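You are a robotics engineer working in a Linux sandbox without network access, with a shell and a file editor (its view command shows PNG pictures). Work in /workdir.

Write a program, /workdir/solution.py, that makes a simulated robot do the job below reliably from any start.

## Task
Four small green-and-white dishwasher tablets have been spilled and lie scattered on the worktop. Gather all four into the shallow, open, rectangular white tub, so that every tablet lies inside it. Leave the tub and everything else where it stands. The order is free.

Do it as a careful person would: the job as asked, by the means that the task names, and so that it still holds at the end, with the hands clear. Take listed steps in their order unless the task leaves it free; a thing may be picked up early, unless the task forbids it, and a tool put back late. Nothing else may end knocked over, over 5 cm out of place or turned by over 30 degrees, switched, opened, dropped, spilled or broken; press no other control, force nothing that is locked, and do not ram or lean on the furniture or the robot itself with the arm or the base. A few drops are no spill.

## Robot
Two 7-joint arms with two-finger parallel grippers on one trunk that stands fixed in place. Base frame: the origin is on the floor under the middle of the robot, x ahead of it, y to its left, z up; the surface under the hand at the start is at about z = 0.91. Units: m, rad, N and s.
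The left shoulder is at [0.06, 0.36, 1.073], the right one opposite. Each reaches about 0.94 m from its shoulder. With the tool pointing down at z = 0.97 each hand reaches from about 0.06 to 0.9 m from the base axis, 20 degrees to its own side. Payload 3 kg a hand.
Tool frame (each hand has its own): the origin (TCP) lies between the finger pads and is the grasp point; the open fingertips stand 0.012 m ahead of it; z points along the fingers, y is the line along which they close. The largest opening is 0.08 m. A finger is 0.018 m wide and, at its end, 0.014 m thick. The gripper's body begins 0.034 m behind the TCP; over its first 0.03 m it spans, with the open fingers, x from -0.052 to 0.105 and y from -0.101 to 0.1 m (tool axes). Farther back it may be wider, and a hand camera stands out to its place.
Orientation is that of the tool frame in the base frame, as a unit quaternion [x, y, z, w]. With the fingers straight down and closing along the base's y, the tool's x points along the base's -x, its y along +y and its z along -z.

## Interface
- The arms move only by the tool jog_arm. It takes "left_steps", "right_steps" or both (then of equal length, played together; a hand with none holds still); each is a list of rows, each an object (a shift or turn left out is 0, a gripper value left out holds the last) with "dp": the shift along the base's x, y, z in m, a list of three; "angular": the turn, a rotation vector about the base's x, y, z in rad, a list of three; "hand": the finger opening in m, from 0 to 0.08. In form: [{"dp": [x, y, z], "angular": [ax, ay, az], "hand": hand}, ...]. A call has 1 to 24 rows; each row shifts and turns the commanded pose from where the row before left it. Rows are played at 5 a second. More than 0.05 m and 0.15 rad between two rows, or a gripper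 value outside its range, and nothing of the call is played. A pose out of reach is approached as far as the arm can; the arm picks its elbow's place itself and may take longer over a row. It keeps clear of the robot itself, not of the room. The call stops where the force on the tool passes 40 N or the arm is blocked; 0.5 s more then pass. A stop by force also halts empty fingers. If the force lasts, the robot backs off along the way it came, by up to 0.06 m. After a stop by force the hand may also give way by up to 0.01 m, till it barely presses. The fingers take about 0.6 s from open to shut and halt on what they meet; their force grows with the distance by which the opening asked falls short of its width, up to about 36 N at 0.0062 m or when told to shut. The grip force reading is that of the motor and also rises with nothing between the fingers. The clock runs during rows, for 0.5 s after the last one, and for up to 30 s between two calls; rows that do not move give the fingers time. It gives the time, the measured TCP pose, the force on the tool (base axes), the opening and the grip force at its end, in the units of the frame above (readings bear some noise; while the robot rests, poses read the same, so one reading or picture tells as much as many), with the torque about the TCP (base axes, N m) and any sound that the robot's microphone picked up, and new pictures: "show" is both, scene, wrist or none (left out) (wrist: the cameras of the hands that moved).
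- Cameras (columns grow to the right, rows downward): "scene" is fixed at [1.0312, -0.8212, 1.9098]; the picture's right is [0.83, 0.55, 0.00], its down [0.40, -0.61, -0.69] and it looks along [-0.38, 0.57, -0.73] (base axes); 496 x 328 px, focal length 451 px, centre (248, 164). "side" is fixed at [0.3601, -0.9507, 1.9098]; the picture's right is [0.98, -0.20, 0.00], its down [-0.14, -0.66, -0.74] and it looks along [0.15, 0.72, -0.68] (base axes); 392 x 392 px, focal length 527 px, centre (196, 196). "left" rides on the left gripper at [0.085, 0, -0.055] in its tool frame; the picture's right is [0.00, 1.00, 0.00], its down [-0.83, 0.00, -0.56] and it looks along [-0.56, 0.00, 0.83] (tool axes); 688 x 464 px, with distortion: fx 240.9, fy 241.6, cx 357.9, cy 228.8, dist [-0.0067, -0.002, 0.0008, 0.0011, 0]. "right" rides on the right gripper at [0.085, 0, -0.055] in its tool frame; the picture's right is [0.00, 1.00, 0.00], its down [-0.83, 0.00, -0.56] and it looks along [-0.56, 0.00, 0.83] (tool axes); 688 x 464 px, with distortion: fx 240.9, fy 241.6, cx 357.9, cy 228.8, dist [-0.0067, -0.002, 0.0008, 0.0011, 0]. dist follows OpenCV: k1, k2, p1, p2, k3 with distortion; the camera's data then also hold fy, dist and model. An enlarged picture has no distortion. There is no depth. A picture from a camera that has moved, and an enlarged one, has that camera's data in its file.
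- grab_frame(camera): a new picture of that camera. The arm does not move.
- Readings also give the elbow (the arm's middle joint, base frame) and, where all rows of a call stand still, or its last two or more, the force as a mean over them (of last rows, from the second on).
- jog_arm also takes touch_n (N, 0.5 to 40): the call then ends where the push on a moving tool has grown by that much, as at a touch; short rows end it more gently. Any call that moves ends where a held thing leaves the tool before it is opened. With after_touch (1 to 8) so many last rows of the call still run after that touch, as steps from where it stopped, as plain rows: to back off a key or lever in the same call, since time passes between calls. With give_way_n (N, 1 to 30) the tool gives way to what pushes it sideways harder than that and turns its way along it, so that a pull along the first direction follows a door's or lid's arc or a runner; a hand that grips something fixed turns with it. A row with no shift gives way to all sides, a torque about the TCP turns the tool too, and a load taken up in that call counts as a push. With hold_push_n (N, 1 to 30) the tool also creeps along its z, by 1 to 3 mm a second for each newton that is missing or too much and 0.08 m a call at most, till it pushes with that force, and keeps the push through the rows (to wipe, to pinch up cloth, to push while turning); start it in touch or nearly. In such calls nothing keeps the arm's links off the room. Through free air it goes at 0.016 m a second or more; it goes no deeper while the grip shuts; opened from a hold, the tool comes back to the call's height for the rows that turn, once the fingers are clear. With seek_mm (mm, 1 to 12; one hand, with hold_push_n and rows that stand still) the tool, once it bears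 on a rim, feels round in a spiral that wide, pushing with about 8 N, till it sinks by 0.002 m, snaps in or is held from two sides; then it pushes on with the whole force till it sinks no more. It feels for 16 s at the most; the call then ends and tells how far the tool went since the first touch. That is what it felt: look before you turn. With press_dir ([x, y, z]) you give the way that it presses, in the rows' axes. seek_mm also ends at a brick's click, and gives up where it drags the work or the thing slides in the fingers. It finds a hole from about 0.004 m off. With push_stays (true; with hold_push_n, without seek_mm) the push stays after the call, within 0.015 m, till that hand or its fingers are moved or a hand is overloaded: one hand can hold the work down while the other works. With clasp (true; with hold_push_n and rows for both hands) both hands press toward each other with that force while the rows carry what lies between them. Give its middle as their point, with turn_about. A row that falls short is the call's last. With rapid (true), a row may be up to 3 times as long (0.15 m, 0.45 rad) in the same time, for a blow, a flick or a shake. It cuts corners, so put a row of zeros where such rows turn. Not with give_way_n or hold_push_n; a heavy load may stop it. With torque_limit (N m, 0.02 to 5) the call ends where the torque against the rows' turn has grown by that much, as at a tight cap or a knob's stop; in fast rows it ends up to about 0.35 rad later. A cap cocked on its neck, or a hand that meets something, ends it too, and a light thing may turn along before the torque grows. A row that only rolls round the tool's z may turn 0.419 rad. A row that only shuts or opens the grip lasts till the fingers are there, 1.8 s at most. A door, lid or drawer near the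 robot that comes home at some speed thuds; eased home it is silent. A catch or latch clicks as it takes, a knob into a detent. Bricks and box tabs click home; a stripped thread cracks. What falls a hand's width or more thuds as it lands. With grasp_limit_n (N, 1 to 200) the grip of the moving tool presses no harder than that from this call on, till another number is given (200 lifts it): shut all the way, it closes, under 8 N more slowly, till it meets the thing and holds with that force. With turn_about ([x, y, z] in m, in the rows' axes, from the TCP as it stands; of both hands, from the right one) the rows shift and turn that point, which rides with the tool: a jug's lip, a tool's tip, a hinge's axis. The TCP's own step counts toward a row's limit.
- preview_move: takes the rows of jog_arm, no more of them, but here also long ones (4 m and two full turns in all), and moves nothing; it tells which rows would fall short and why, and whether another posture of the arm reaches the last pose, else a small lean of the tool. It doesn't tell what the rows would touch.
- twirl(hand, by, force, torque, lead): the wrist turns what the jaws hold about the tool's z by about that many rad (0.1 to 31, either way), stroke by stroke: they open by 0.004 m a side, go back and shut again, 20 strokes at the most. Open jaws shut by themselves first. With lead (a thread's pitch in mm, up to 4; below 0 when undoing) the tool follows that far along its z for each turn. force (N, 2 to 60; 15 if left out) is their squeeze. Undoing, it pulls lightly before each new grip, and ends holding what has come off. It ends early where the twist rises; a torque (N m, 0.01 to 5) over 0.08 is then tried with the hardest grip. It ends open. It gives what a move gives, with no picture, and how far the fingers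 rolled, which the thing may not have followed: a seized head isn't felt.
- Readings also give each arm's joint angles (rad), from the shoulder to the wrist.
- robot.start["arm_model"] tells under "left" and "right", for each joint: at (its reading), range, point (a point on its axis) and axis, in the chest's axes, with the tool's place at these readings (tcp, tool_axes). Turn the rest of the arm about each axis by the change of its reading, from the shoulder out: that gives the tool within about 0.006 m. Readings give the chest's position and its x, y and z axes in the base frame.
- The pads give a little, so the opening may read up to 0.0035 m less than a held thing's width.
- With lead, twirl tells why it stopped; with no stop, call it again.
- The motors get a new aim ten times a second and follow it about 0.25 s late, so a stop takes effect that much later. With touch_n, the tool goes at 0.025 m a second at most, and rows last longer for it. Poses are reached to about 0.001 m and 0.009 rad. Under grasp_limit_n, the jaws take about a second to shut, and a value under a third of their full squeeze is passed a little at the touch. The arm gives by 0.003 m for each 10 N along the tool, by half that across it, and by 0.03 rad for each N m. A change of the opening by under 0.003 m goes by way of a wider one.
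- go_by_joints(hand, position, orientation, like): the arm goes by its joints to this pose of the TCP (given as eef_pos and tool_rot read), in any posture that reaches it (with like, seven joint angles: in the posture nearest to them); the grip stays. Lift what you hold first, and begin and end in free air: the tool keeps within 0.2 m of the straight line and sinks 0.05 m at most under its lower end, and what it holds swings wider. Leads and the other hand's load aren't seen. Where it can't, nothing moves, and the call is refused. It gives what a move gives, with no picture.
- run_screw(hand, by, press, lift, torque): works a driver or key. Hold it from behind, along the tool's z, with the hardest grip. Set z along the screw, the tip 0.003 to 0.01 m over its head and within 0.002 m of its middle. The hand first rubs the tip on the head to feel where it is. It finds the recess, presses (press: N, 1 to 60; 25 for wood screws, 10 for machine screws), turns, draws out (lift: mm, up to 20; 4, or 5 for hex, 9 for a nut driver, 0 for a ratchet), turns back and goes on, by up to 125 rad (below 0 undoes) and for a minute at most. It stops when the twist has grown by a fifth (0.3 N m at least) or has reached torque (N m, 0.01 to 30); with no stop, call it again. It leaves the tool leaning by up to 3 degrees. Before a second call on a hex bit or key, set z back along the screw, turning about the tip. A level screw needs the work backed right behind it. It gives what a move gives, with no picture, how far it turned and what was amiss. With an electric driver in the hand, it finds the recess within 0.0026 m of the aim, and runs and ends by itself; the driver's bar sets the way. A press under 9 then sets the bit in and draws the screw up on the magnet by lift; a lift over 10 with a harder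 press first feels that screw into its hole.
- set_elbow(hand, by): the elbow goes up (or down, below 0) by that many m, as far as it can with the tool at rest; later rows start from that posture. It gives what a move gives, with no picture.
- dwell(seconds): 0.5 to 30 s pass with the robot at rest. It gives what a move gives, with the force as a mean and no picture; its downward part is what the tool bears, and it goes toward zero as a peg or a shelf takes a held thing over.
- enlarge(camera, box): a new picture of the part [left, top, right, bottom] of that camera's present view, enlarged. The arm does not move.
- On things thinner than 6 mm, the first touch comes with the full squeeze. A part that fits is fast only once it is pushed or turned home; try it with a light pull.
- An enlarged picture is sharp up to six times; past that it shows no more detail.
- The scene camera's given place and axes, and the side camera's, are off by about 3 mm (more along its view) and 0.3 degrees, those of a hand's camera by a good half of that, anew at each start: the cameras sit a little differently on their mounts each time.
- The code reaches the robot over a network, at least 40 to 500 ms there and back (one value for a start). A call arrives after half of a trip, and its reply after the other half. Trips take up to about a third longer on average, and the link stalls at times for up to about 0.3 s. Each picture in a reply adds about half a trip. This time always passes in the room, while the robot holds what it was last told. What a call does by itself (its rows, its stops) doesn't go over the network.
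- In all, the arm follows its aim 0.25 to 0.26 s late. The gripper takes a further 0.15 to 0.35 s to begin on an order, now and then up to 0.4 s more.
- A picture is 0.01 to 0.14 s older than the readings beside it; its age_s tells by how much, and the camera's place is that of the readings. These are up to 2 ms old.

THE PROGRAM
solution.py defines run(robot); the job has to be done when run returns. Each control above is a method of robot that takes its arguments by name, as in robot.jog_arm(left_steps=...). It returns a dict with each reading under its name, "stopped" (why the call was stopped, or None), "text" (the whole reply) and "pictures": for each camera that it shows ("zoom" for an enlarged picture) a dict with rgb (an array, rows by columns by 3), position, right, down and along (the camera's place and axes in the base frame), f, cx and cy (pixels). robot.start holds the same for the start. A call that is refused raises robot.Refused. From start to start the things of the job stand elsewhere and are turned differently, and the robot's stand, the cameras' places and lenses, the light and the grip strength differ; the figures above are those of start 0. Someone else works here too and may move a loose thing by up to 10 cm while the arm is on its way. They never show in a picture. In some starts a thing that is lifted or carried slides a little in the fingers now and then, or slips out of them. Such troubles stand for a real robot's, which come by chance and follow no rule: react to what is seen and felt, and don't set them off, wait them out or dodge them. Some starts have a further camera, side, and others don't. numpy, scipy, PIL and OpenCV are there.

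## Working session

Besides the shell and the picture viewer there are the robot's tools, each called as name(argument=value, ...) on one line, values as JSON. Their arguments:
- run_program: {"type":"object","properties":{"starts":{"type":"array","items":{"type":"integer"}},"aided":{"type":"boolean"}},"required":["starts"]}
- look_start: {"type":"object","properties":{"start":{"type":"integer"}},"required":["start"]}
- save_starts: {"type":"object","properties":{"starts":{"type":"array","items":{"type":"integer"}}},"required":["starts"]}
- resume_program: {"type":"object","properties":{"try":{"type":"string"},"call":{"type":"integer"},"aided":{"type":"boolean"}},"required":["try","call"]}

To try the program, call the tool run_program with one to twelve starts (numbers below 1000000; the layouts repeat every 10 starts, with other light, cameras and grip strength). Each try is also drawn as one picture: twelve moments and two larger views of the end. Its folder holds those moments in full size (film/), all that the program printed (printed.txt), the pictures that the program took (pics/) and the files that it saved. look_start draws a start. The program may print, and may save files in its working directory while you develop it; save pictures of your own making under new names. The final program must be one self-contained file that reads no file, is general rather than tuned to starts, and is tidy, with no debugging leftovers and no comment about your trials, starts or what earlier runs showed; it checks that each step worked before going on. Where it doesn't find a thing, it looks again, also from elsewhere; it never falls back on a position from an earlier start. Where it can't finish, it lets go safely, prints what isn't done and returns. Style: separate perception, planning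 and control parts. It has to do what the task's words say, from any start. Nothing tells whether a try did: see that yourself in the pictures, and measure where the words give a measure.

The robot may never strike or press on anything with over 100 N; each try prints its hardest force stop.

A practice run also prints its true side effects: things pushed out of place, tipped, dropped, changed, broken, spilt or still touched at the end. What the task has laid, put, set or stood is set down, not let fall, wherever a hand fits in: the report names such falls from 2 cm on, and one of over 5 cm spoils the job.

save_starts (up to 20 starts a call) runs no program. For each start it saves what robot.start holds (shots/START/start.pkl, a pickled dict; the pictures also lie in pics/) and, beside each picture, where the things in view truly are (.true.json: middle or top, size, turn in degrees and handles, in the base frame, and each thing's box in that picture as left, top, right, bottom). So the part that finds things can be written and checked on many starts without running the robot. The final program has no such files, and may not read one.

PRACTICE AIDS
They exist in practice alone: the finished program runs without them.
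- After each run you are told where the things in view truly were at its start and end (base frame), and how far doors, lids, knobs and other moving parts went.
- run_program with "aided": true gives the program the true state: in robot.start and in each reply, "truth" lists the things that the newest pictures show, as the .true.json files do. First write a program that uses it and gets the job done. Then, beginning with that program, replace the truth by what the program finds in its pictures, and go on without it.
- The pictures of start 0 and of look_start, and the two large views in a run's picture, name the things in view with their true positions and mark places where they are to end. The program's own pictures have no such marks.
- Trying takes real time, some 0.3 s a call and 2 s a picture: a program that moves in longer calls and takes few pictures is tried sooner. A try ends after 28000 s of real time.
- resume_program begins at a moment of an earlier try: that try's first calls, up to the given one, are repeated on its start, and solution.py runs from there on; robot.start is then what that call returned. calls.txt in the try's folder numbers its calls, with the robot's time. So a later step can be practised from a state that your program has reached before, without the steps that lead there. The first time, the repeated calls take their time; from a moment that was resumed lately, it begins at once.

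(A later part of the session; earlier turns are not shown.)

```bash
cd /workdir && cat dev/b_perception.py
```

```text
# =============================================================================================
# Perception
# =============================================================================================

STEEPEST_VIEW = np.radians(72)  # rays further from the vertical than this are not used
TABLET_BEVEL = 0.0008
LEAST_AGREEMENT = 0.14  # between views, for an edge to count as real


@dataclass(frozen=True)
class Grid:
    """A level raster: rows run along the base's x, columns along its y."""
    low: np.ndarray
    cell: float
    shape: tuple

    @classmethod
    def between(cls, low, high, cell):
        return cls(low, cell, tuple(int(n) + 1 for n in np.round((high - low) / cell)))

    def shrunk(self, centre, share):
        return Grid(centre + share * (self.low - centre), share * self.cell, self.shape)

    def to_base(self, index):
        return self.low + self.cell * np.asarray(index)

    def shadow(self, corners, eye, z):
        """The cells of the plane at height z that line up with a convex solid, seen from eye."""
        rays = corners - eye
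        on_plane = eye[:2] + rays[:, :2] * (z - eye[2]) / rays[:, 2:]
        return hull_mask(((on_plane - self.low) / self.cell)[:, ::-1], self.shape)


def hull_mask(pixels, shape):
    mask = np.zeros(shape, np.uint8)
    hull = cv2.convexHull(np.round(np.clip(pixels, -1e4, 1e4) * 16).astype(np.int32))
    return cv2.fillConvexPoly(mask, hull, 1, shift=4).view(bool)


def blurred(image, sigma):
    return cv2.GaussianBlur(image, (0, 0), sigma)


class View:
    """One picture without its distortion, with the pixels that can be trusted (`seen`)."""

    def __init__(self, picture, hand_parts=(), worktop_tint=None):
        lens = np.array([[picture["f"], 0, picture["cx"]],
                         [0, picture.get("fy", picture["f"]), picture["cy"]], [0, 0, 1]])
        axes = np.array([picture["right"], picture["down"], picture["along"]])
        self.eye = np.array(picture["position"], float)
        self.matrix = lens @ np.column_stack([axes, -axes @ self.eye])
        distortion = np.array(picture.get("dist", np.zeros(5)), float)
        rgb = cv2.undistort(np.asarray(picture["rgb"], np.float32), lens, distortion)
        self.shape = rgb.shape[:2]

        rows, columns = np.indices(self.shape)
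        self.rays = np.dstack([columns, rows, np.ones(self.shape)]) @ np.linalg.inv(lens @ axes).T
        self.seen = cv2.undistort(np.ones(self.shape, np.float32), lens, distortion) > 0.99
        self.seen &= -self.rays[..., 2] > np.cos(STEEPEST_VIEW) * np.linalg.norm(self.rays, axis=2)
        for corners in hand_parts:
            self.seen &= ~self.outline(corners)
        self.seen = ndimage.binary_erosion(self.seen, iterations=6)

        self.brightness = np.log(rgb.mean(axis=2) + 20)
        red, green, blue = cv2.split(np.log(blurred(rgb, 0.8) + 4))
        tint = np.dstack([green - red, green - blue])
        self.worktop_tint = self._commonest(tint) if worktop_tint is None else worktop_tint
        self._classify(tint - self.worktop_tint, rgb.max(axis=2))

    def _commonest(self, tint):
        """The prevailing tint in the middle of the work area, which is that of the worktop."""
        ground = self.to_plane(self.seen, NOMINAL_WORKTOP)
        middle = np.all(np.abs(ground - (WORK_LOW + WORK_HIGH) / 2) < 0.22, axis=1)
        samples = tint[self.seen][middle] if middle.any() else tint.reshape(-1, 2)
        for _ in range(3):
            distance = np.linalg.norm(samples - np.median(samples, axis=0), axis=1)
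            samples = samples[distance <= np.quantile(distance, 0.7)]
        return np.median(samples, axis=0)

    def _classify(self, tint, level):
        """Rate each pixel from -1 to 1: as tablet green, and as the cool white of tub or tablet."""
        over_red, over_blue = cv2.split(tint)
        self.green = np.clip((np.minimum(over_red, over_blue) - 0.09) / 0.04, -1, 1)
        self.green[(level < 25) | (over_blue > 2.5 * over_red + 0.05)] = -1
        self.white = np.clip((0.7 * over_red + 0.3 * over_blue - 0.015) / 0.01, -1, 1)
        self.white[(level < 25) | (np.abs(tint).max(axis=2) > 0.16)] = -1
        self.white[level > 251] = 0

    def project(self, points):
        image = np.atleast_2d(points) @ self.matrix[:, :3].T + self.matrix[:, 3]
        return image[:, :2] / np.maximum(image[:, 2:], 0.003)

    def outline(self, corners):
        return hull_mask(self.project(corners), self.shape)

    def to_plane(self, mask, z):
        rays = self.rays[mask]
        return self.eye[:2] + rays[:, :2] * (z - self.eye[2]) / rays[:, 2:]

    def _homography(self, grid, z):
        return self.matrix @ [[0, grid.cell, grid.low[0]], [grid.cell, 0, grid.low[1]],
                              [0, 0, z], [0, 0, 1]]

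    def from_above(self, layer, grid, z):
        """A layer of the picture as it falls on the level plane at height z."""
        return cv2.warpPerspective(np.asarray(layer, np.float32), self._homography(grid, z),
                                   grid.shape[::-1], flags=cv2.WARP_INVERSE_MAP | cv2.INTER_LINEAR)

    def to_picture(self, plan, grid, z):
        """The reverse of from_above."""
        return cv2.warpPerspective(plan, self._homography(grid, z), self.shape[::-1])

    def seen_near(self, xy, tub):
        """The trusted pixels, less those where a wall of the tub stands before the place xy."""
        seen, corners = self.seen, tub.corners()
        for a, b in ((0, 1), (1, 2), (2, 3), (3, 0)):
            normal = turned(np.pi / 2) @ (corners[b] - corners[a])[:2]
            if normal @ (self.eye[:2] - corners[a, :2]) * (normal @ (xy - corners[a, :2])) < 0:
                seen = seen & ~self.outline(corners[[a, b, a + 4, b + 4]])
        return seen

    def overlooks(self, block):
        """Whether the view onto the block is steep enough to measure it well."""
        return np.linalg.norm(self.eye[:2] - block.xy) < self.eye[2] - block.top + 0.09

    def shows(self, block, tub):
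        """Whether the whole top of the block would be in plain sight."""
        pixels = np.round(self.project(block.corners()[4:])[:, ::-1]).astype(int)
        return bool(self.overlooks(block) and np.all((pixels >= 0) & (pixels < self.shape))
                    and self.seen_near(block.xy, tub)[tuple(pixels.T)].all())


def climb(block, score, step, finest):
    """Shift and turn a block, in ever smaller steps, till its score is highest."""
    best, radius = score(block), max(block.size[:2]) / 2
    while step >= finest:
        start = best
        for dx, dy, turn in step * np.vstack([np.eye(3), -np.eye(3)]):
            x, y = block.to_base((dx, dy))
            trial = replace(block, x=x, y=y, yaw=block.yaw + turn / radius)
            value = score(trial)
            if value > best:
                block, best = trial, value
        if best == start:
            step /= 2
    return best, block


def tub_hull(tub):
    """Points that span the tub's outside, with its rounded corners and lower edge."""
    def ring(inset, z):
        half = np.array(tub.size[:2]) / 2 - inset
        points = [(half - cut) * signs for cut in 0.007 * np.eye(2)
                  for signs in product((1, -1), repeat=2)]
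        return np.column_stack([tub.to_base(points), np.full(len(points), z)])

    return np.vstack([ring(0.001, tub.top), ring(0.003, tub.foot)])


def guess_tub(views, layers, worktop):
    """Where a rectangle of the tub's size best matches the tub-coloured area."""
    grid = Grid.between(WORK_LOW, WORK_HIGH, 0.005)
    rim = worktop + TUB_SIZE[2]
    plan = sum(view.from_above(layer, grid, rim) for view, layer in zip(views, layers))
    plan /= np.maximum(sum(view.from_above(view.seen, grid, rim) for view in views), 1)
    offsets = grid.cell * np.moveaxis(np.mgrid[-28:29, -28:29], 0, -1)
    matches = []
    for yaw in np.radians(np.arange(0, 180, 7.5)):
        shape = Block(0, 0, yaw, worktop, TUB_SIZE)
        pattern = 2.0 * shape.covers(offsets) - shape.grown(0.025).covers(offsets)
        match = cv2.filter2D(plan, -1, pattern, borderType=cv2.BORDER_CONSTANT)
        x, y = grid.to_base(np.unravel_index(match.argmax(), grid.shape))
        matches.append((match.max(), replace(shape, x=x, y=y)))
    return max(matches, key=lambda match: match[0])[1]


def find_tub(views, worktop, last_seen=None):
    """The tub, fitted to its outline in the nearest views; None unless it shows clearly."""
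    layers = [np.maximum(view.white, view.green) * view.seen for view in views]
    guess = guess_tub(views, layers, worktop)
    grid = Grid.between(guess.xy - 0.22, guess.xy + 0.22, 0.001)
    nearest = np.argsort([np.linalg.norm(view.eye[:2] - guess.xy) for view in views])[:6]
    plans = [(views[i].eye, blurred(views[i].from_above(layers[i], grid, guess.top), 2))
             for i in nearest]

    def score(block):
        hull = tub_hull(block)
        return sum(plan[grid.shadow(hull, eye, block.top)].sum() for eye, plan in plans)

    guesses = [guess, replace(guess, yaw=guess.yaw + np.pi / 2)] + [last_seen] * bool(last_seen)
    tub = max((climb(block, score, 0.008, 0.0005) for block in guesses), key=lambda f: f[0])[1]
    inside, around = [], []
    for eye, plan in plans:
        shadow = grid.shadow(tub_hull(tub), eye, tub.top)
        inside.append(plan[shadow])
        around.append(plan[grid.shadow(tub_hull(tub.grown(0.02)), eye, tub.top) & ~shadow])
    inside, around = np.concatenate(inside), np.concatenate(around)
    clear = (inside.mean() > 0.2 and inside.sum() > 0.85 * np.abs(inside).sum()
             and around.sum() < -0.6 * np.abs(around).sum())
    return tub if clear else None


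def tablet_halves(tablet, flipped):
    """The green and the white layer of a tablet, which are stacked along its thinnest side."""
    across = np.eye(3)[np.argmin(tablet.size)] * min(tablet.size) / 2
    size = np.array(tablet.size) - across - 2 * TABLET_BEVEL
    middle = np.array([0, 0, (tablet.size[2] - size[2]) / 2])
    halves = [tablet.part(middle + sign * across / 2, tuple(size)) for sign in (1, -1)]
    return halves[::-1] if flipped else halves


def fit_tablet(view, green, xy, tub):
    """The tablet that explains the green pixels around xy, however it lies; None if none does."""
    foot = tub.foot + TUB_WALL * tub.covers(xy)
    z = foot + TABLET_SIZE[2]
    grid = Grid.between(xy - 0.06, xy + 0.06, 0.0006)
    seen = view.seen_near(xy, tub)
    is_green = view.from_above(green, grid, z)
    # A hidden cell counts for nothing next to green ones, and against the tablet elsewhere.
    hidden = view.from_above(seen, grid, z) < 0.99
    nearest = ndimage.distance_transform_edt(hidden, return_distances=False, return_indices=True)
    is_green = blurred(np.where(hidden, np.minimum(is_green[tuple(nearest)], 0) / 2, is_green), 1.5)
    white = np.where(view.outline(tub.corners()), 0, 0.15 * view.white)
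    is_white = view.from_above(np.where(green > -1, 0, white) * seen, grid, z)

    def faces(tablet, flipped):
        halves = tablet_halves(tablet, flipped)
        masks = [grid.shadow(half.corners(), view.eye, z) for half in halves]
        far = int(np.argmax([np.linalg.norm(h.corners().mean(axis=0) - view.eye) for h in halves]))
        masks[far] &= ~masks[1 - far]
        return masks

    def fit(size, flipped, yaws):
        def score(tablet):
            green_face, white_face = faces(tablet, flipped)
            return is_green[green_face].sum() + is_white[white_face].sum()

        rough = [climb(Block(*xy, yaw, foot, size), score, 0.008, 0.002) for yaw in yaws]
        value, tablet = climb(max(rough, key=lambda f: f[0])[1], score, 0.002, 0.0002)
        face = is_green[faces(tablet, flipped)[0]]
        return value, face.sum() / (np.abs(face).sum() + 20), tablet

    length, width, height = TABLET_SIZE
    yaws = np.radians(np.arange(0, 360, 45))
    fits = [fit(TABLET_SIZE, False, yaws[:4])]
    if fits[0][1] < 0.75:
        fits += [fit(TABLET_SIZE, True, yaws[:4]), fit((length, height, width), False, yaws),
                 fit((width, height, length), False, yaws)]
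    _, agreement, tablet = max(fits, key=lambda f: f[0])
    return tablet if agreement > 0.5 else None


def green_patches(view, green, tub):
    """The green patches that could belong to tablets, as (drawback, pixel mask)."""
    labels, count = ndimage.label((green > 0) & view.seen)
    edge = ndimage.binary_dilation(~view.seen)
    z = tub.foot + TABLET_SIZE[2]
    patches = []
    for label in np.flatnonzero(np.bincount(labels.ravel(), minlength=count + 1)[1:] >= 20) + 1:
        mask = labels == label
        points = view.to_plane(mask, z)
        xy = points.mean(axis=0)
        area = cv2.contourArea(cv2.convexHull(points.astype(np.float32)))
        if 0.05 < area / np.prod(TABLET_SIZE[:2]) < 8 and np.all((xy > WORK_LOW) & (xy < WORK_HIGH)):
            patches.append((np.linalg.norm(view.eye - (*xy, z)) + edge[mask].any(), mask))
    return patches


def confirmed(tablet, views, tub):
    """Whether at least half of the views that have the place in sight show green there."""
    votes = [(view.green[view.outline(tablet.corners())] > 0).any()
             for view in views if view.shows(tablet, tub)]
    return 2 * sum(votes) >= len(votes)


def find_tablets(views, tub):
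    """All tablets in these views, each measured in the view that shows it best."""
    unexplained = [view.green.copy() for view in views]
    patches = [(drawback, mask, view, green) for view, green in zip(views, unexplained)
               for drawback, mask in green_patches(view, green, tub)]
    tablets = []
    for _, mask, view, green in sorted(patches, key=lambda patch: patch[0]):
        for _ in range(TABLET_COUNT):
            rest = mask & (green > 0)
            if rest.sum() < max(20, 0.2 * mask.sum()):
                break
            points = view.to_plane(rest, tub.foot + TABLET_SIZE[2])
            seed = points[np.linalg.norm(points - points.mean(axis=0), axis=1).argmin()]
            tablet = fit_tablet(view, green, seed, tub)
            if (tablet is None or any(apart(tablet, other) < 0.018 for other in tablets)
                    or not confirmed(tablet, views, tub)):
                break
            tablets.append(tablet)
            for other_view, other_green in zip(views, unexplained):
                other_green[other_view.outline(tablet.grown(0.004).corners())] = -1
    return tablets


class Stereo:
    """Finds heights from where the fine detail in many views of one camera lines up."""

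    def __init__(self, views):
        self.views = views
        self.eye = np.mean([view.eye for view in views], axis=0) + (0.08, 0, 0)
        self.grid = Grid.between(self.eye[:2] - (0.2, 0.4), self.eye[:2] + (0.55, 0.4), 0.0025)
        self.details, self.weights = [], []
        for view in views:
            detail = blurred(view.brightness, 0.9) - blurred(view.brightness, 2.5)
            upright = -view.rays[..., 2] > 0.45 * np.linalg.norm(view.rays, axis=2)
            self.weights.append((view.seen & upright).astype(np.float32))
            self.details.append(self.weights[-1] * detail / np.sqrt(blurred(detail ** 2, 3) + 4e-5))
        self.worktop = self._worktop_height()

    def grid_at(self, z):
        """The raster at height z; a given cell stays on one line of sight for all heights."""
        return self.grid.shrunk(self.eye[:2], (self.eye[2] - z) / (self.eye[2] - NOMINAL_WORKTOP))

    def _plans(self, layers, z):
        grid = self.grid_at(z)
        return [view.from_above(layer, grid, z) for view, layer in zip(self.views, layers)]

    def agreement(self, details, z):
        """The mean product of the details over all pairs of views, for each cell at height z."""
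        plans, count = self._plans(details, z), sum(self._plans(self.weights, z))
        shared = sum(plans) ** 2 - sum(plan ** 2 for plan in plans)
        return blurred(shared * (count > 3.5) / (count * (count - 1) + 16), 1.8)

    def _worktop_height(self):
        heights = NOMINAL_WORKTOP + np.arange(-0.04, 0.041, 0.004)
        votes = np.array([np.sum(self.agreement(self.details, z) > 0.3) for z in heights])
        return float(np.average(heights, weights=np.maximum(votes - 0.6 * votes.max(), 1e-9)))

    def _without_flat_detail(self, z, known):
        """The details, less the worktop's own pattern and less the blocks that are known."""
        grid = self.grid_at(z)
        plans = self._plans(self.details, z)
        total = sum(plans)
        for view, detail, plan in zip(self.views, self.details, plans):
            flat = view.to_picture(total - plan, grid, z)
            likeness = blurred(detail * flat, 3) / np.sqrt(
                blurred(detail ** 2, 3) * blurred(flat ** 2, 3) + 1e-6)
            explained = likeness > 0.65
            for block in known:
                explained |= view.outline(block.grown(0.008).corners())
            yield detail * ~explained

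    def raised_points(self, known):
        """Points on the edges of whatever stands on the worktop, besides the known blocks."""
        details = list(self._without_flat_detail(self.worktop, known))
        heights = self.worktop + np.arange(0, 0.2, 0.003)
        scores = np.array([self.agreement(details, z) for z in heights])
        level, score = scores.argmax(axis=0), scores.max(axis=0)
        smooth = ndimage.maximum_filter(level, 3) - ndimage.minimum_filter(level, 3) <= 3
        found = smooth & (score > LEAST_AGREEMENT)
        labels, _ = ndimage.label(found, np.ones((3, 3)))
        evidence = np.bincount(labels.ravel(), (found * (score - LEAST_AGREEMENT)).ravel())
        found &= (evidence[labels] > 1.0) & (score > 0.7 * ndimage.maximum_filter(score, 5))
        points = np.array([(*self.grid_at(z).to_base(cell), z)
                           for cell, z in zip(np.argwhere(found), heights[level[found]])
                           if z > self.worktop + 0.02]).reshape(-1, 3)
        points = thinned(points, 0.005)
        return points[KDTree(points).query_ball_point(points, 0.025, return_length=True) >= 13]


class Scene:
    """What is known of the worktop: the tub, the tablets and points on everything else."""

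    def __init__(self, tub, tablets, clutter):
        self.tub, self.tablets, self.clutter = tub, tablets, clutter

    @classmethod
    def from_survey(cls, hand_view_sets, fixed_views):
        """The scene as a survey shows it; None if the tub isn't in sight."""
        stereos = [Stereo(views) for views in hand_view_sets]
        worktop = float(np.mean([stereo.worktop for stereo in stereos]))
        if abs(worktop - NOMINAL_WORKTOP) < 0.008:  # within what the cameras can tell
            worktop = NOMINAL_WORKTOP
        views = sum(hand_view_sets, [])
        tub = find_tub(views, worktop) or (fixed_views and find_tub(fixed_views, worktop))
        if not tub:
            return None
        tablets = find_tablets(views + fixed_views, tub)
        edges = np.vstack([stereo.raised_points([tub] + tablets) for stereo in stereos])
        columns = np.vstack([edges - (0, 0, drop) for drop in np.arange(0, 0.2, 0.02)])
        return cls(tub, tablets, thinned(columns[columns[:, 2] > worktop + 0.01], 0.007))

    @property
    def worktop(self):
        return self.tub.foot

    def in_tub(self, tablet):
        return bool(self.tub.grown(-2 * TUB_WALL).covers(tablet.xy))

    def loose_tablets(self):
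        return [tablet for tablet in self.tablets if not self.in_tub(tablet)]

    def others(self, tablet):
        return [other for other in self.tablets if apart(other, tablet) > 0.018]

    def update_tub(self, view):
        """Measure the tub anew; tells whether this view allowed that."""
        tub = find_tub([view], self.worktop, self.tub)
        if tub is None or not (view.overlooks(tub) or apart(tub, self.tub) > 0.03):
            return False
        turn = wrapped(tub.yaw - self.tub.yaw, np.pi)
        tub = replace(tub, yaw=self.tub.yaw + turn)
        for i, tablet in enumerate(self.tablets):
            if self.in_tub(tablet):
                x, y = tub.to_base(self.tub.to_local(tablet.xy))
                self.tablets[i] = replace(tablet, x=x, y=y, yaw=tablet.yaw + turn)
        self.tub = tub
        return view.overlooks(tub)

    def update_tablets(self, view):
        """Believe this view wherever it sees well; returns the tablets that it shows."""
        found = find_tablets([view], self.tub)
        known = [tablet for tablet in found if view.shows(tablet, self.tub)]
        known += [old for old in self.tablets if not view.shows(old.grown(0.005), self.tub)
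                  and all(apart(old, new) > 0.022 for new in known)]
        known += [glimpse for glimpse in found if all(apart(glimpse, t) > 0.04 for t in known)]
        self.tablets = known
        return found
```

```bash
cd /workdir && cat dev/c_planning.py
```

```text
# =============================================================================================
# Planning
# =============================================================================================

TRAVEL_HEIGHT = 0.165  # of the empty hand's TCP over the worktop
HOVER_HEIGHT = 0.09  # from where a tablet is measured before it is gripped
TIP_CLEARANCE = 0.0025  # between fingertips and worktop
RIM_CLEARANCE = 0.012  # between a carried tablet and the tub's rim
RELEASE_SLACK = 0.004  # by which each finger opens in the tub
LEANS = np.radians([0, 10, -10, 18, -18, 26])
YAW_STEP = np.radians(15)
COLLISION_COST = 20.0
# Spots that leave the fingers room for the next tablets, as shares of the tub's usable floor.
ROOMY_SPOTS = np.array([(0.875, 0), (-0.875, 0), (0, 0.8), (0, -0.8)])


class Reach:
    """Which poses one arm reaches without stretching out or winding up its wrist."""

    def __init__(self, model, chest):
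        joints = np.array(model["point"]) + chest
        tool_z = np.array(model["tool_axes"][2])
        wrist = joints[4] - chest - model["tcp"]
        self.shoulder = joints[0]
        self.span = 0.984 * np.linalg.norm(joints[[0, 4]] - joints[3], axis=1).sum()
        self.wrist_behind = -wrist @ tool_z
        self.wrist_aside = np.linalg.norm(np.cross(wrist, tool_z))
        self.roll_sense = -np.sign(tool_z @ model["axis"][6])
        self.roll_range = np.sort(self.roll_sense * np.array(model["range"][6])) + (0.35, -0.35)

    def bearing(self, place):
        """The yaw at which the hand faces straight away from the shoulder."""
        return np.arctan2(place.y - self.shoulder[1], place.x - self.shoulder[0])

    def yaws(self, block):
        """The yaws, in whole steps from the block's own, that the wrist allows there."""
        low, high = (self.bearing(block) + self.roll_range - block.yaw) / YAW_STEP
        return block.yaw + YAW_STEP * np.arange(np.ceil(low), np.floor(high) + 1)

    def covers(self, places, rotation):
        tool_z = rotation.as_matrix()[:, 2]
        flange = places - self.wrist_behind * tool_z - self.shoulder
        aside = np.linalg.norm(np.cross(flange, tool_z), axis=-1) - self.wrist_aside
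        return np.hypot(aside, flange @ tool_z) <= self.span

    def drawn_in(self, pose):
        """The pose, shifted toward the shoulder as far as it takes to reach it."""
        home = replace(pose, x=self.shoulder[0], y=self.shoulder[1])
        nearer = (pose.toward(home, share) for share in np.arange(0, 0.6, 0.005))
        return next((p for p in nearer if self.covers(p.xyz, p.rotation)), pose)


@dataclass(frozen=True)
class Grasp:
    pose: Pose
    opening: float
    cost: float


@dataclass(frozen=True)
class Load:
    """A tablet between the fingers: its corners in the tool frame, and where it was taken."""
    corners: np.ndarray
    width: float
    origin: Pose

    @property
    def box(self):
        return self.corners.min(axis=0), self.corners.max(axis=0)

    def hang(self, pose):
        """How far the tablet reaches below the TCP."""
        return -pose.rotation.apply(self.corners)[:, 2].min()


def gaps(boxes, rotation, places, points):
    """For each place of the TCP, the least signed distance from the boxes to the points."""
    axes = rotation.as_matrix()
    points, places = (points @ axes).astype(np.float32), (places @ axes).astype(np.float32)
    least = np.full(len(places), 0.03)
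    for low, high in np.array(boxes, np.float32):
        near = np.all((points > places.min(axis=0) + low - 0.03)
                      & (points < places.max(axis=0) + high + 0.03), axis=1)
        if near.any():
            local = points[near].T[:, None, :] - places.T[:, :, None]
            beyond = np.maximum(low[:, None, None] - local, local - high[:, None, None])
            outside = np.linalg.norm(np.maximum(beyond, 0), axis=0)
            least = np.minimum(least, (outside + np.minimum(beyond.max(axis=0), 0)).min(axis=1))
    return least


def tightness(gap, wanted):
    """A cost that is zero with all the room that is wanted, and steep where things would touch."""
    return 4 * np.maximum(1 - gap / wanted, 0) ** 2 + COLLISION_COST * (gap < 0.001)


class Obstacles:
    """Rates how closely the hand would come to the things on the worktop."""

    def __init__(self, scene, tablets):
        rim = scene.tub.grown(-TUB_WALL / 2).rim_points()
        self.work = np.vstack([rim, rim - (0, 0, 0.025)] + [t.rim_points() for t in tablets])
        self.clutter, self.worktop = scene.clutter, scene.worktop

    def cost(self, tips, rotation, places):
        """For each place of the TCP; tips are the boxes of the fingers and of what they hold."""
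        body = rotation.apply([corner for box in BODY_BOXES for corner in product(*zip(*box))])
        return (tightness(gaps(tips, rotation, places, self.work), 0.013)
                + tightness(gaps(BODY_BOXES, rotation, places, self.work), 0.008)
                + tightness(places[:, 2] + body[:, 2].min() - self.worktop, 0.008)
                + self.clutter_cost(tips, rotation, places))

    def clutter_cost(self, tips, rotation, places):
        return 2 * tightness(gaps([*tips, *BODY_BOXES], rotation, places, self.clutter), 0.025)


def like_any(pose, others):
    return any(apart(pose, other) < 0.02 and abs(pose.yaw - other.yaw) < 0.4 for other in others)


def plan_grasp(scene, tablet, reach, present, failed):
    """The grasp from above that leaves the most room; None if the tablet is out of reach."""
    obstacles = Obstacles(scene, scene.others(tablet))
    grasps = []
    for yaw, lean, slack in product(reach.yaws(tablet), LEANS, (0.013, 0.007)):
        tip = FINGERTIP * np.cos(lean) + 0.008 * abs(np.sin(lean))
        pose = Pose(tablet.x, tablet.y, tablet.foot + TIP_CLEARANCE + tip, yaw, lean)
        if not reach.covers(pose.at_height(scene.worktop + HOVER_HEIGHT).xyz, pose.rotation):
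            continue
        width = np.abs(turned(yaw - tablet.yaw)[1]) @ tablet.size[:2]
        opening = width + 2 * slack
        cost = (obstacles.cost(finger_boxes(opening), pose.rotation, pose.xyz[None])[0]
                + 2.0 * abs(wrapped(yaw - tablet.yaw, np.pi / 2)) + 25 * width - 60 * slack
                + 1.5 * abs(lean) + 0.15 * abs(yaw - reach.bearing(scene.tub))
                + 0.1 * abs(yaw - present.yaw) + 3 * like_any(pose, failed))
        grasps.append(Grasp(pose, opening, cost))
    return min(grasps, key=lambda grasp: grasp.cost, default=None)


def carry_height(scene, load, *poses):
    return scene.tub.top + RIM_CLEARANCE + max(load.hang(pose) for pose in poses)


def plan_release(scene, load, reach, present, failed):
    """The cost and pose of the best spot on the tub's floor; no pose if none is in reach."""
    tub, obstacles = scene.tub, Obstacles(scene, scene.tablets)
    extent = np.array(tub.size[:2]) / 2 - 0.026
    local = np.array(list(product(np.linspace(-1, 1, 17), np.linspace(-1, 1, 11)))) * extent
    spots = tub.to_base(local)
    spot_costs = (25 * np.linalg.norm(local[:, None] - ROOMY_SPOTS * extent, axis=2).min(axis=1)
                  + 0.3 * (np.linalg.norm(spots - present.xyz[:2], axis=1) > 0.012))
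    tips = finger_boxes(load.width + 2 * RELEASE_SLACK) + [load.box]
    attitudes = sorted((0.25 * abs(yaw - present.yaw) + 1.5 * abs(lean - load.origin.lean)
                        + 0.3 * abs(lean - present.lean)
                        + 0.3 * abs(wrapped(yaw - tub.yaw, np.pi / 2)), yaw, lean)
                       for yaw, lean in product(reach.yaws(tub), LEANS)
                       if abs(lean - load.origin.lean) < 0.55)
    best_cost, best = np.inf, None
    for attitude_cost, yaw, lean in attitudes:
        if attitude_cost + spot_costs.min() + 0.3 >= best_cost:
            break
        pose = Pose(0, 0, 0, yaw, lean)
        z = tub.foot + TUB_WALL + load.hang(pose)
        places = np.column_stack([spots, np.full(len(spots), z)])
        usable = reach.covers(places + (0, 0, tub.size[2] + RIM_CLEARANCE), pose.rotation)
        if not usable.any():
            continue
        poses = [Pose(*place, yaw, lean) for place in places[usable]]
        costs = (attitude_cost + spot_costs[usable] + [3 * like_any(p, failed) for p in poses]
                 + obstacles.cost(tips, pose.rotation, places[usable]))
        if costs.min() < best_cost:
            best_cost, best = costs.min(), poses[costs.argmin()]
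    return best_cost, best


def plan_handover(scene, load, present):
    """The pose that rests the tablet on free worktop before the tub, where both hands reach it."""
    pose = replace(present, lean=load.origin.lean)
    offsets = np.array(list(product(np.linspace(-0.24, -0.18, 4), np.linspace(-0.1, 0.1, 11))))
    places = np.column_stack([offsets + (scene.tub.x, 0),
                              np.full(len(offsets), scene.worktop + load.hang(pose))])
    costs = Obstacles(scene, scene.tablets).cost(finger_boxes(0.06) + [load.box], pose.rotation,
                                                 places)
    return Pose(*places[np.argmin(costs + np.abs(offsets).sum(axis=1))], pose.yaw, pose.lean)


def route_cost(obstacles, tips, route):
    """The tightest spot along the straight legs between these poses."""
    poses = [a.toward(b, share) for a, b in zip(route, route[1:]) for share in
             np.linspace(0, 1, 2 + int((apart(a, b) + 0.11 * abs(a.yaw - b.yaw)) / 0.015))]
    return max(obstacles.clutter_cost(tips, pose.rotation, pose.xyz[None])[0] for pose in poses)


def plan_route(scene, reach, tips, start, goal, height):
    """Poses that lead up, across at no less than this height and around what is in the way."""
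    obstacles = Obstacles(scene, [])
    unavoidable = max(route_cost(obstacles, tips, [end, end]) for end in (start, goal))
    unavoidable = min(unavoidable, COLLISION_COST / 5)
    best_cost, best = np.inf, None
    for rise, detour in product((0, 0.02, 0.04, 0.06), (0, 0.01, 0.07, 0.14)):
        effort = 40 * rise + 2 * detour
        if effort + unavoidable >= best_cost:
            continue
        route = [reach.drawn_in(pose.at_height(height + rise)) for pose in (start, goal)]
        if detour:  # by way of a place nearer to the robot, where the hand does its turning
            middle = route[0].toward(route[1], 0.5)
            route[1:1] = [reach.drawn_in(replace(end, x=middle.x - detour, y=middle.y))
                          for end in route]
        cost = effort + max(route_cost(obstacles, tips, route), unavoidable)
        if cost < best_cost - 0.1:
            best_cost, best = cost, route
    return best + [goal]


def survey_poses(round_number, stops=12):
    """Poses for both hands on two rings; each further round looks from other places.

    The rings slope down toward the back of the worktop, so the wrists stay under wall cupboards.
    """
    outward = (0.0, 0.5, -0.5)[round_number % 3]
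    for angle in 2 * np.pi * (np.arange(stops) + 0.37 * round_number % 1) / stops:
        back, aside = np.cos(angle), np.sin(angle)
        yield {side: Pose(0.51 - 0.15 * back, 0.21 * sign + 0.14 * aside,
                          NOMINAL_WORKTOP + 0.275 + 0.045 * back, sign * outward, 0.14 + 0.07 * back)
               for side, sign in SIDES.items()}


def rest_pose(side):
    return Pose(0.38, 0.46 * SIDES[side], NOMINAL_WORKTOP + 0.25)
```

```bash
cd /workdir && cat dev/d_control.py && cat dev/z_debug.py
```

```text
# =============================================================================================
# Control
# =============================================================================================

ROW_TIME, MOST_ROWS = 0.2, 24
FREE_SPEED, CARRY_SPEED, PROBE_SPEED, LANDING_SPEED = 0.2, 0.12, 0.025, 0.01
TURN_SPEED = 0.65
TOUCH_FORCE, GRIP_FORCE = 3.5, 25.0
MOST_STEPS, MOST_SEARCHES = 60, 3


class Setback(Exception):
    """A step didn't work out, and the job has to take stock before it goes on."""


class Bump(Setback):
    """The hand met something where nothing was expected."""


class Hands:
    """Moves the two hands and reads their sensors."""

    def __init__(self, robot):
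        self.robot, self.reply = robot, robot.start
        chest = np.array(robot.start["chest position"])
        self.reach = {side: Reach(robot.start["arm_model"][side], chest) for side in SIDES}
        self.worktop_tint = {}

    def pose(self, side):
        """The measured pose, with the yaw counted the way that the wrist is wound."""
        axes = Rotation.from_quat(self.reply[f"{side}_tool_rot"]).as_matrix()
        pose = Pose(*self.reply[f"{side}_eef_pos"], np.arctan2(-axes[0, 1], axes[1, 1]),
                    np.arctan2(-axes[2, 0], -axes[2, 2]))
        reach = self.reach[side]
        wound = reach.bearing(pose) + reach.roll_sense * self.reply[f"{side}_joint angles"][6]
        return replace(pose, yaw=wound + wrapped(pose.yaw - wound))

    def opening(self, side):
        return self.reply[f"{side}_opening"]

    def holds_something(self, side):
        return self.opening(side) > 0.008 and self.reply[f"{side}_finger_force"] > 4

    def _rows(self, side, goal, shares):
        start = self.pose(side)
        poses = [start.toward(goal, share) for share in shares]
        places = np.array([start.xyz] + [pose.xyz for pose in poses])
        turns = [Rotation.from_quat(self.reply[f"{side}_tool_rot"])] + [p.rotation for p in poses]
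        return [{"dp": shift.tolist(), "angular": (after * before.inv()).as_rotvec().tolist()}
                for shift, before, after in zip(np.diff(places, axis=0), turns, turns[1:])]

    def _play(self, goals, speed, opening=None, **options):
        """Go straight to the goals, easing in and out; returns why that was cut short, if so."""
        changes = [goal.vector - self.pose(side).vector for side, goal in goals.items()]
        seconds = max(max(np.linalg.norm(change[:3]) / speed, np.hypot(*change[3:]) / TURN_SPEED)
                      for change in changes)
        count = max(int(np.ceil(seconds / ROW_TIME)), 1)
        shares = [*(np.arange(count) + 0.5) / count, 1.0]
        rows = {side: self._rows(side, goal, shares) for side, goal in goals.items()}
        if opening is not None:
            for steps in rows.values():
                steps[0]["hand"] = float(min(opening, 0.08))
        for first in range(0, len(shares), MOST_ROWS):
            part = {f"{side}_steps": steps[first:first + MOST_ROWS] for side, steps in rows.items()}
            self.reply = self.robot.jog_arm(**part, **options)
            if self.reply["stopped"]:
                break
        return self.reply["stopped"]

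    def move(self, goals, speed=FREE_SPEED, opening=None):
        """Move one hand or both through free air, and make sure that they arrive."""
        stopped = self._play(goals, speed, opening)
        if stopped:
            raise Setback(stopped)
        for side, goal in goals.items():
            if np.linalg.norm(self.pose(side).xyz - goal.xyz) > 0.012:
                raise Setback(f"the {side} hand fell short of its goal")

    def follow(self, side, route, speed=FREE_SPEED, opening=None):
        for goal in route:
            if np.any(np.abs(goal.vector - self.pose(side).vector) > [0.003] * 3 + [0.03] * 2):
                self.move({side: goal}, speed, opening)
                opening = None
        if opening is not None:
            self.open(side, opening)

    def probe(self, side, goal, speed=PROBE_SPEED):
        """Move slowly and halt at a light touch; tells whether the move was cut short."""
        return bool(self._play({side: goal}, speed, touch_n=TOUCH_FORCE))

    def open(self, side, opening):
        if abs(opening - self.opening(side)) > 0.003:
            self.reply = self.robot.jog_arm(**{f"{side}_steps": [{"hand": float(opening)}]})

    def shut(self, side):
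        self.reply = self.robot.jog_arm(**{f"{side}_steps": [{"hand": 0.0}]},
                                        grasp_limit_n=GRIP_FORCE)

    def view(self, side, held_boxes=()):
        picture = self.robot.grab_frame(camera=side)["pictures"][side]
        boxes = [PALM_BOX, *finger_boxes(self.opening(side)), *held_boxes]
        parts = [box_corners(box, self.pose(side)) for box in boxes]
        return View(picture, parts, self.worktop_tint.get(side))

    def fixed_views(self):
        return [View(self.robot.grab_frame(camera=camera)["pictures"][camera])
                for camera in self.robot.start["pictures"] if camera not in SIDES]


class Job:
    """Takes one checked step after another till all tablets are seen in the tub."""

    def __init__(self, robot):
        self.hands = Hands(robot)
        self.scene = None
        self.side = None  # the hand at work; the other one rests
        self.load = None
        self.failed = []  # poses at which gripping or setting down went wrong
        self.unreachable = []
        self.short_of_tub = set()  # hands that found no free spot within their reach
        self.surveys = self.searches = self.counted = 0

    @property
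    def pose(self):
        return self.hands.pose(self.side)

    @property
    def reach(self):
        return self.hands.reach[self.side]

    def gather(self):
        """Tells whether all tablets ended in the tub."""
        setback = None
        for _ in range(MOST_STEPS):
            try:
                if setback:
                    self.recover(setback)
                    setback = None
                elif self.load:
                    self.place()
                elif self.candidates():
                    self.pick(*self.choose())
                elif self.scene and self.count_in_tub() >= TABLET_COUNT:
                    return True
                elif not self.candidates():
                    if self.searches > MOST_SEARCHES:
                        break
                    self.searches += 1
                    self.survey()
            except Setback as error:
                print(f"Trying again: {error}.")
                setback = error
        return False

    def candidates(self):
        return [tablet for tablet in (self.scene.loose_tablets() if self.scene else [])
                if all(apart(tablet, other) > 0.015 for other in self.unreachable)]

    def survey(self):
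        """Look at the whole worktop from many places and build the scene anew."""
        self.employ(None)
        views = {side: [] for side in SIDES}
        for goals in survey_poses(max(self.searches - 1, 0)):
            self.hands.move(goals, opening=None if views["left"] else 0.08)
            for side in SIDES:
                views[side].append(self.hands.view(side))
        self.hands.move({side: rest_pose(side) for side in SIDES})
        self.hands.worktop_tint = {side: np.median([v.worktop_tint for v in views[side]], axis=0)
                                   for side in SIDES}
        fixed_views = self.hands.fixed_views() if self.searches > 1 else []
        self.scene = Scene.from_survey(list(views.values()), fixed_views) or self.scene

    def employ(self, side):
        """Make this the hand at work, and send the other one to rest."""
        if self.side not in (None, side):
            self.travel(rest_pose(self.side))
        self.side = side

    def travel(self, goal, opening=None):
        """Take the empty hand to the goal, over the top of what stands in between."""
        close = apart(self.pose, goal) < 0.03 and abs(self.pose.yaw - goal.yaw) < 0.3
        height = goal.z if close else self.scene.worktop + TRAVEL_HEIGHT
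        route = plan_route(self.scene, self.reach, finger_boxes(0.06), self.pose, goal, height)
        self.hands.follow(self.side, route, FREE_SPEED, opening)

    def carry(self, goal):
        """Carry the tablet, just higher than the tub's rim, to over the goal."""
        height = carry_height(self.scene, self.load, self.pose, goal)
        tips = finger_boxes(self.load.width) + [self.load.box]
        route = plan_route(self.scene, self.reach, tips, self.pose, goal.at_height(height), height)
        self.hands.follow(self.side, route, CARRY_SPEED)
        self.check_load()

    def look(self):
        """Update the scene from the working hand: (whether it measured the tub, its tablets)."""
        view = self.hands.view(self.side, [self.load.box] if self.load else [])
        return self.scene.update_tub(view), self.scene.update_tablets(view)

    def choose(self):
        """The tablet that is easiest to take, and the hand for it."""
        options = []
        for tablet, side in product(self.candidates(), SIDES):
            reach = self.hands.reach[side]
            grasp = plan_grasp(self.scene, tablet, reach, self.hands.pose(side), self.failed)
            stretch = sum(np.sum((place.xy - reach.shoulder[:2]) ** 2)
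                          for place in (tablet, self.scene.tub))
            cost = ((grasp.cost if grasp else np.inf) + 4 * stretch - 0.5 * (side == self.side)
                    + 10 * (side in self.short_of_tub) + 20 * (tablet.y * SIDES[side] < -0.15))
            options.append((cost, tablet, side))
        return min(options, key=lambda option: option[0])[1:]

    def aim(self, tablet):
        """Hover over the tablet, following it if it has moved; gives it anew, with its grasp."""
        measured = False
        for _ in range(5):
            grasp = plan_grasp(self.scene, tablet, self.reach, self.pose, self.failed)
            if grasp is None:
                raise Setback(f"a tablet lies beyond the {self.side} hand's reach")
            on_target = (measured and apart(grasp.pose, self.pose) < 0.012
                         and abs(grasp.pose.yaw - self.pose.yaw) < 0.3)
            self.travel(grasp.pose.at_height(self.scene.worktop + HOVER_HEIGHT), grasp.opening)
            if on_target:
                break
            in_sight = [t for t in self.look()[1] if not self.scene.in_tub(t)]
            nearest = min(in_sight, key=lambda t: apart(t, tablet), default=None)
            if nearest is None or apart(nearest, tablet) > 0.04:
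                self.scene.tablets = self.scene.others(tablet)
                raise Setback("a tablet is no longer where it was seen")
            tablet, measured = nearest, True
        return tablet, grasp

    def pick(self, tablet, side):
        if plan_grasp(self.scene, tablet, self.hands.reach[side], rest_pose(side), []) is None:
            self.unreachable.append(tablet)
            return
        self.employ(side)
        tablet, grasp = self.aim(tablet)
        if self.hands.probe(side, grasp.pose) and self.pose.z > grasp.pose.z + 0.004:
            self.failed.append(grasp.pose)
            raise Bump("the hand touched something on its way down to a tablet")
        between = [t for t in find_tablets([self.hands.view(side)], self.scene.tub)
                   if apart(t, tablet) < 0.012]
        if not between and not like_any(grasp.pose, self.failed):
            self.failed.append(grasp.pose)
            raise Setback("no tablet shows between the open fingers")
        self.hands.shut(side)
        if not self.hands.holds_something(side):
            self.failed.append(grasp.pose)
            raise Setback("the fingers shut on nothing")
        corners = grasp.pose.rotation.inv().apply(tablet.corners() - self.pose.xyz)
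        self.load = Load(corners, self.hands.opening(side), self.pose)
        self.scene.tablets = self.scene.others(tablet)
        self.carry(self.pose)

    def check_load(self):
        if not self.hands.holds_something(self.side):
            raise Setback("the tablet slipped out of the fingers")

    def place(self):
        """Bring the tablet over a free spot of the tub as it stands now, and set it down."""
        measured = False
        for _ in range(5):
            cost, goal = plan_release(self.scene, self.load, self.reach, self.pose, self.failed)
            if goal is None or (cost > COLLISION_COST and self.short_of_tub <= {self.side}):
                self.hand_over()
                return
            on_target = (measured and apart(goal, self.pose) < 0.015
                         and abs(goal.yaw - self.pose.yaw) < 0.3)
            self.carry(goal)
            if on_target:
                break
            measured = self.look()[0]
        self.set_down(goal)
        self.searches = 1
        self.count_in_tub()

    def hand_over(self):
        """Leave the tablet for the other hand, as this one reaches no free spot in the tub."""
        self.short_of_tub.add(self.side)
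        goal = plan_handover(self.scene, self.load, self.pose)
        self.carry(goal)
        self.set_down(goal)
        self.rise()
        self.look()

    def set_down(self, goal):
        """Lower the tablet till it touches the surface at the goal, then let go."""
        touched = (self.hands.probe(self.side, goal.at_height(goal.z + 0.01))
                   or self.hands.probe(self.side, goal.at_height(goal.z - 0.007), LANDING_SPEED))
        self.check_load()
        if touched and self.pose.z > goal.z + 0.011:
            self.failed.append(goal)
            raise Setback("the tablet met something before it was down")
        self.hands.open(self.side, self.hands.opening(self.side) + 2 * RELEASE_SLACK)
        self.load = None

    def rise(self):
        """Lift the hand straight up, clear of its surroundings and to where it sees well."""
        high = self.pose.at_height(max(self.pose.z, self.scene.worktop + TRAVEL_HEIGHT))
        route = [self.reach.drawn_in(high)]
        if apart(route[0], high) > 0.002:
            route.insert(0, high.at_height(max(self.pose.z, self.scene.tub.top + 0.03)))
        self.hands.follow(self.side, route, CARRY_SPEED)

    def count_in_tub(self):
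        """Look into the tub from above, and count the tablets that this picture shows there."""
        tub = self.scene.tub
        self.employ(self.side or ("left" if tub.y > 0 else "right"))
        self.rise()
        if apart(self.pose, tub) > 0.1:
            above = Pose(tub.x, tub.y, self.scene.worktop + TRAVEL_HEIGHT, self.reach.bearing(tub))
            self.travel(self.reach.drawn_in(above))
        self.counted = sum(self.scene.in_tub(tablet) for tablet in self.look()[1])
        return self.counted

    def recover(self, setback):
        """Get the hand clear and see how things lie now."""
        if self.side is None:
            return
        if self.load and self.hands.holds_something(self.side):
            self.carry(self.pose)
        else:
            self.load = None
            self.rise()
            self.hands.open(self.side, 0.06)
        self.look()

    def withdraw(self):
        """Put down what is still held where it was taken, and bring the hands to rest."""
        if self.load and self.hands.holds_something(self.side):
            self.carry(self.load.origin)
            self.set_down(self.load.origin)
        self.load = None
        if self.side:
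            self.rise()
        self.employ(None)


def run(robot):
    job = Job(robot)
    done = job.gather()
    job.withdraw()
    if done:
        print(f"All {TABLET_COUNT} tablets lie in the tub.")
    else:
        print(f"Not done: {job.counted} of {TABLET_COUNT} tablets were last seen in the tub.")


# ---- development logging ----
import pickle as _pk, sys as _sys
_run = run
def _fmt(o):
    if isinstance(o,Block): return 'B(%.3f %.3f %.0f%s)'%(o.x,o.y,np.degrees(wrapped(o.yaw,np.pi)),'' if o.size in (TABLET_SIZE,TUB_SIZE) else ' '+str(o.size))
    if isinstance(o,Pose): return 'P(%.3f %.3f %.3f y%.0f l%.0f)'%(o.x,o.y,o.z,np.degrees(o.yaw),np.degrees(o.lean))
    if isinstance(o,Grasp): return 'G(%s %.3f c%.2f)'%(_fmt(o.pose),o.opening,o.cost)
    if isinstance(o,(list,tuple)): return '['+' '.join(_fmt(a) for a in o)+']'
    if isinstance(o,(View,Scene)): return type(o).__name__
    if isinstance(o,np.ndarray): return str(np.round(o,4).tolist())
    return str(o)
def run(robot):
    log=open('log.txt','w',buffering=1); rec=[]; st={'last':robot.start,'n':0}
    class W:
        start=robot.start; Refused=robot.Refused
        def __getattr__(s,name):
            def call(**k):
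                r=getattr(robot,name)(**k); st['n']+=1
                if name=='jog_arm':
                    st['last']=r; hs=[h for h in SIDES if h+'_steps' in k]
                    if len(hs)==1:
                        h=hs[0]; extra={a:b for a,b in r.items() if a not in robot.start and 'allow a turn' not in a and 'mean force' not in a}
                        print('    #%d %.1f %s %s open %.4f ff %.0f f %s elb %.2f q7 %.2f %s %s'%(st['n'],r['clock'],h,r[h+'_eef_pos'],r[h+'_opening'],r[h+'_finger_force'],r[h+'_ft_force'],r[h+'_elbow'][2],r[h+'_joint angles'][6],(r['stopped'] or '')[:110],extra or ''),file=log)
                if r.get('pictures'):
                    d={a:b for a,b in st['last'].items() if a not in('pictures','text')}; d['truth']=r.get('truth'); d['n']=st['n']
                    d['pictures']={c:{**p,'rgb':cv2.imencode('.png',p['rgb'],[cv2.IMWRITE_PNG_COMPRESSION,1])[1]} for c,p in r['pictures'].items()}; rec.append(d)
                return r
            return call
    def trace(cls,name):
        f=getattr(cls,name,None)
        if f is None: return
        def g(self,*a,**k):
            if name not in('look','count_in_tub','aim'): print('>',name,_fmt(a),file=log)
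            try: r=f(self,*a,**k)
            except Exception as e: print('!',name,repr(e)[:150],file=log); raise
            if name in('look','count_in_tub','aim'): print('<',name,'#%d'%st['n'],_fmt(r),'| tub',_fmt(self.scene.tub),len(self.scene.tablets),file=log)
            if name=='survey' and self.scene: print('  scene',_fmt(self.scene.tub),_fmt(self.scene.tablets),len(self.scene.clutter),file=log); np.save('clutter.npy',self.scene.clutter)
            return r
        setattr(cls,name,g)
    for n in 'survey look aim pick place set_down count_in_tub recover withdraw'.split(): trace(Job,n)
    try: _run(W())
    finally: _pk.dump(rec,open('rec.pkl','wb')); log.close()
```

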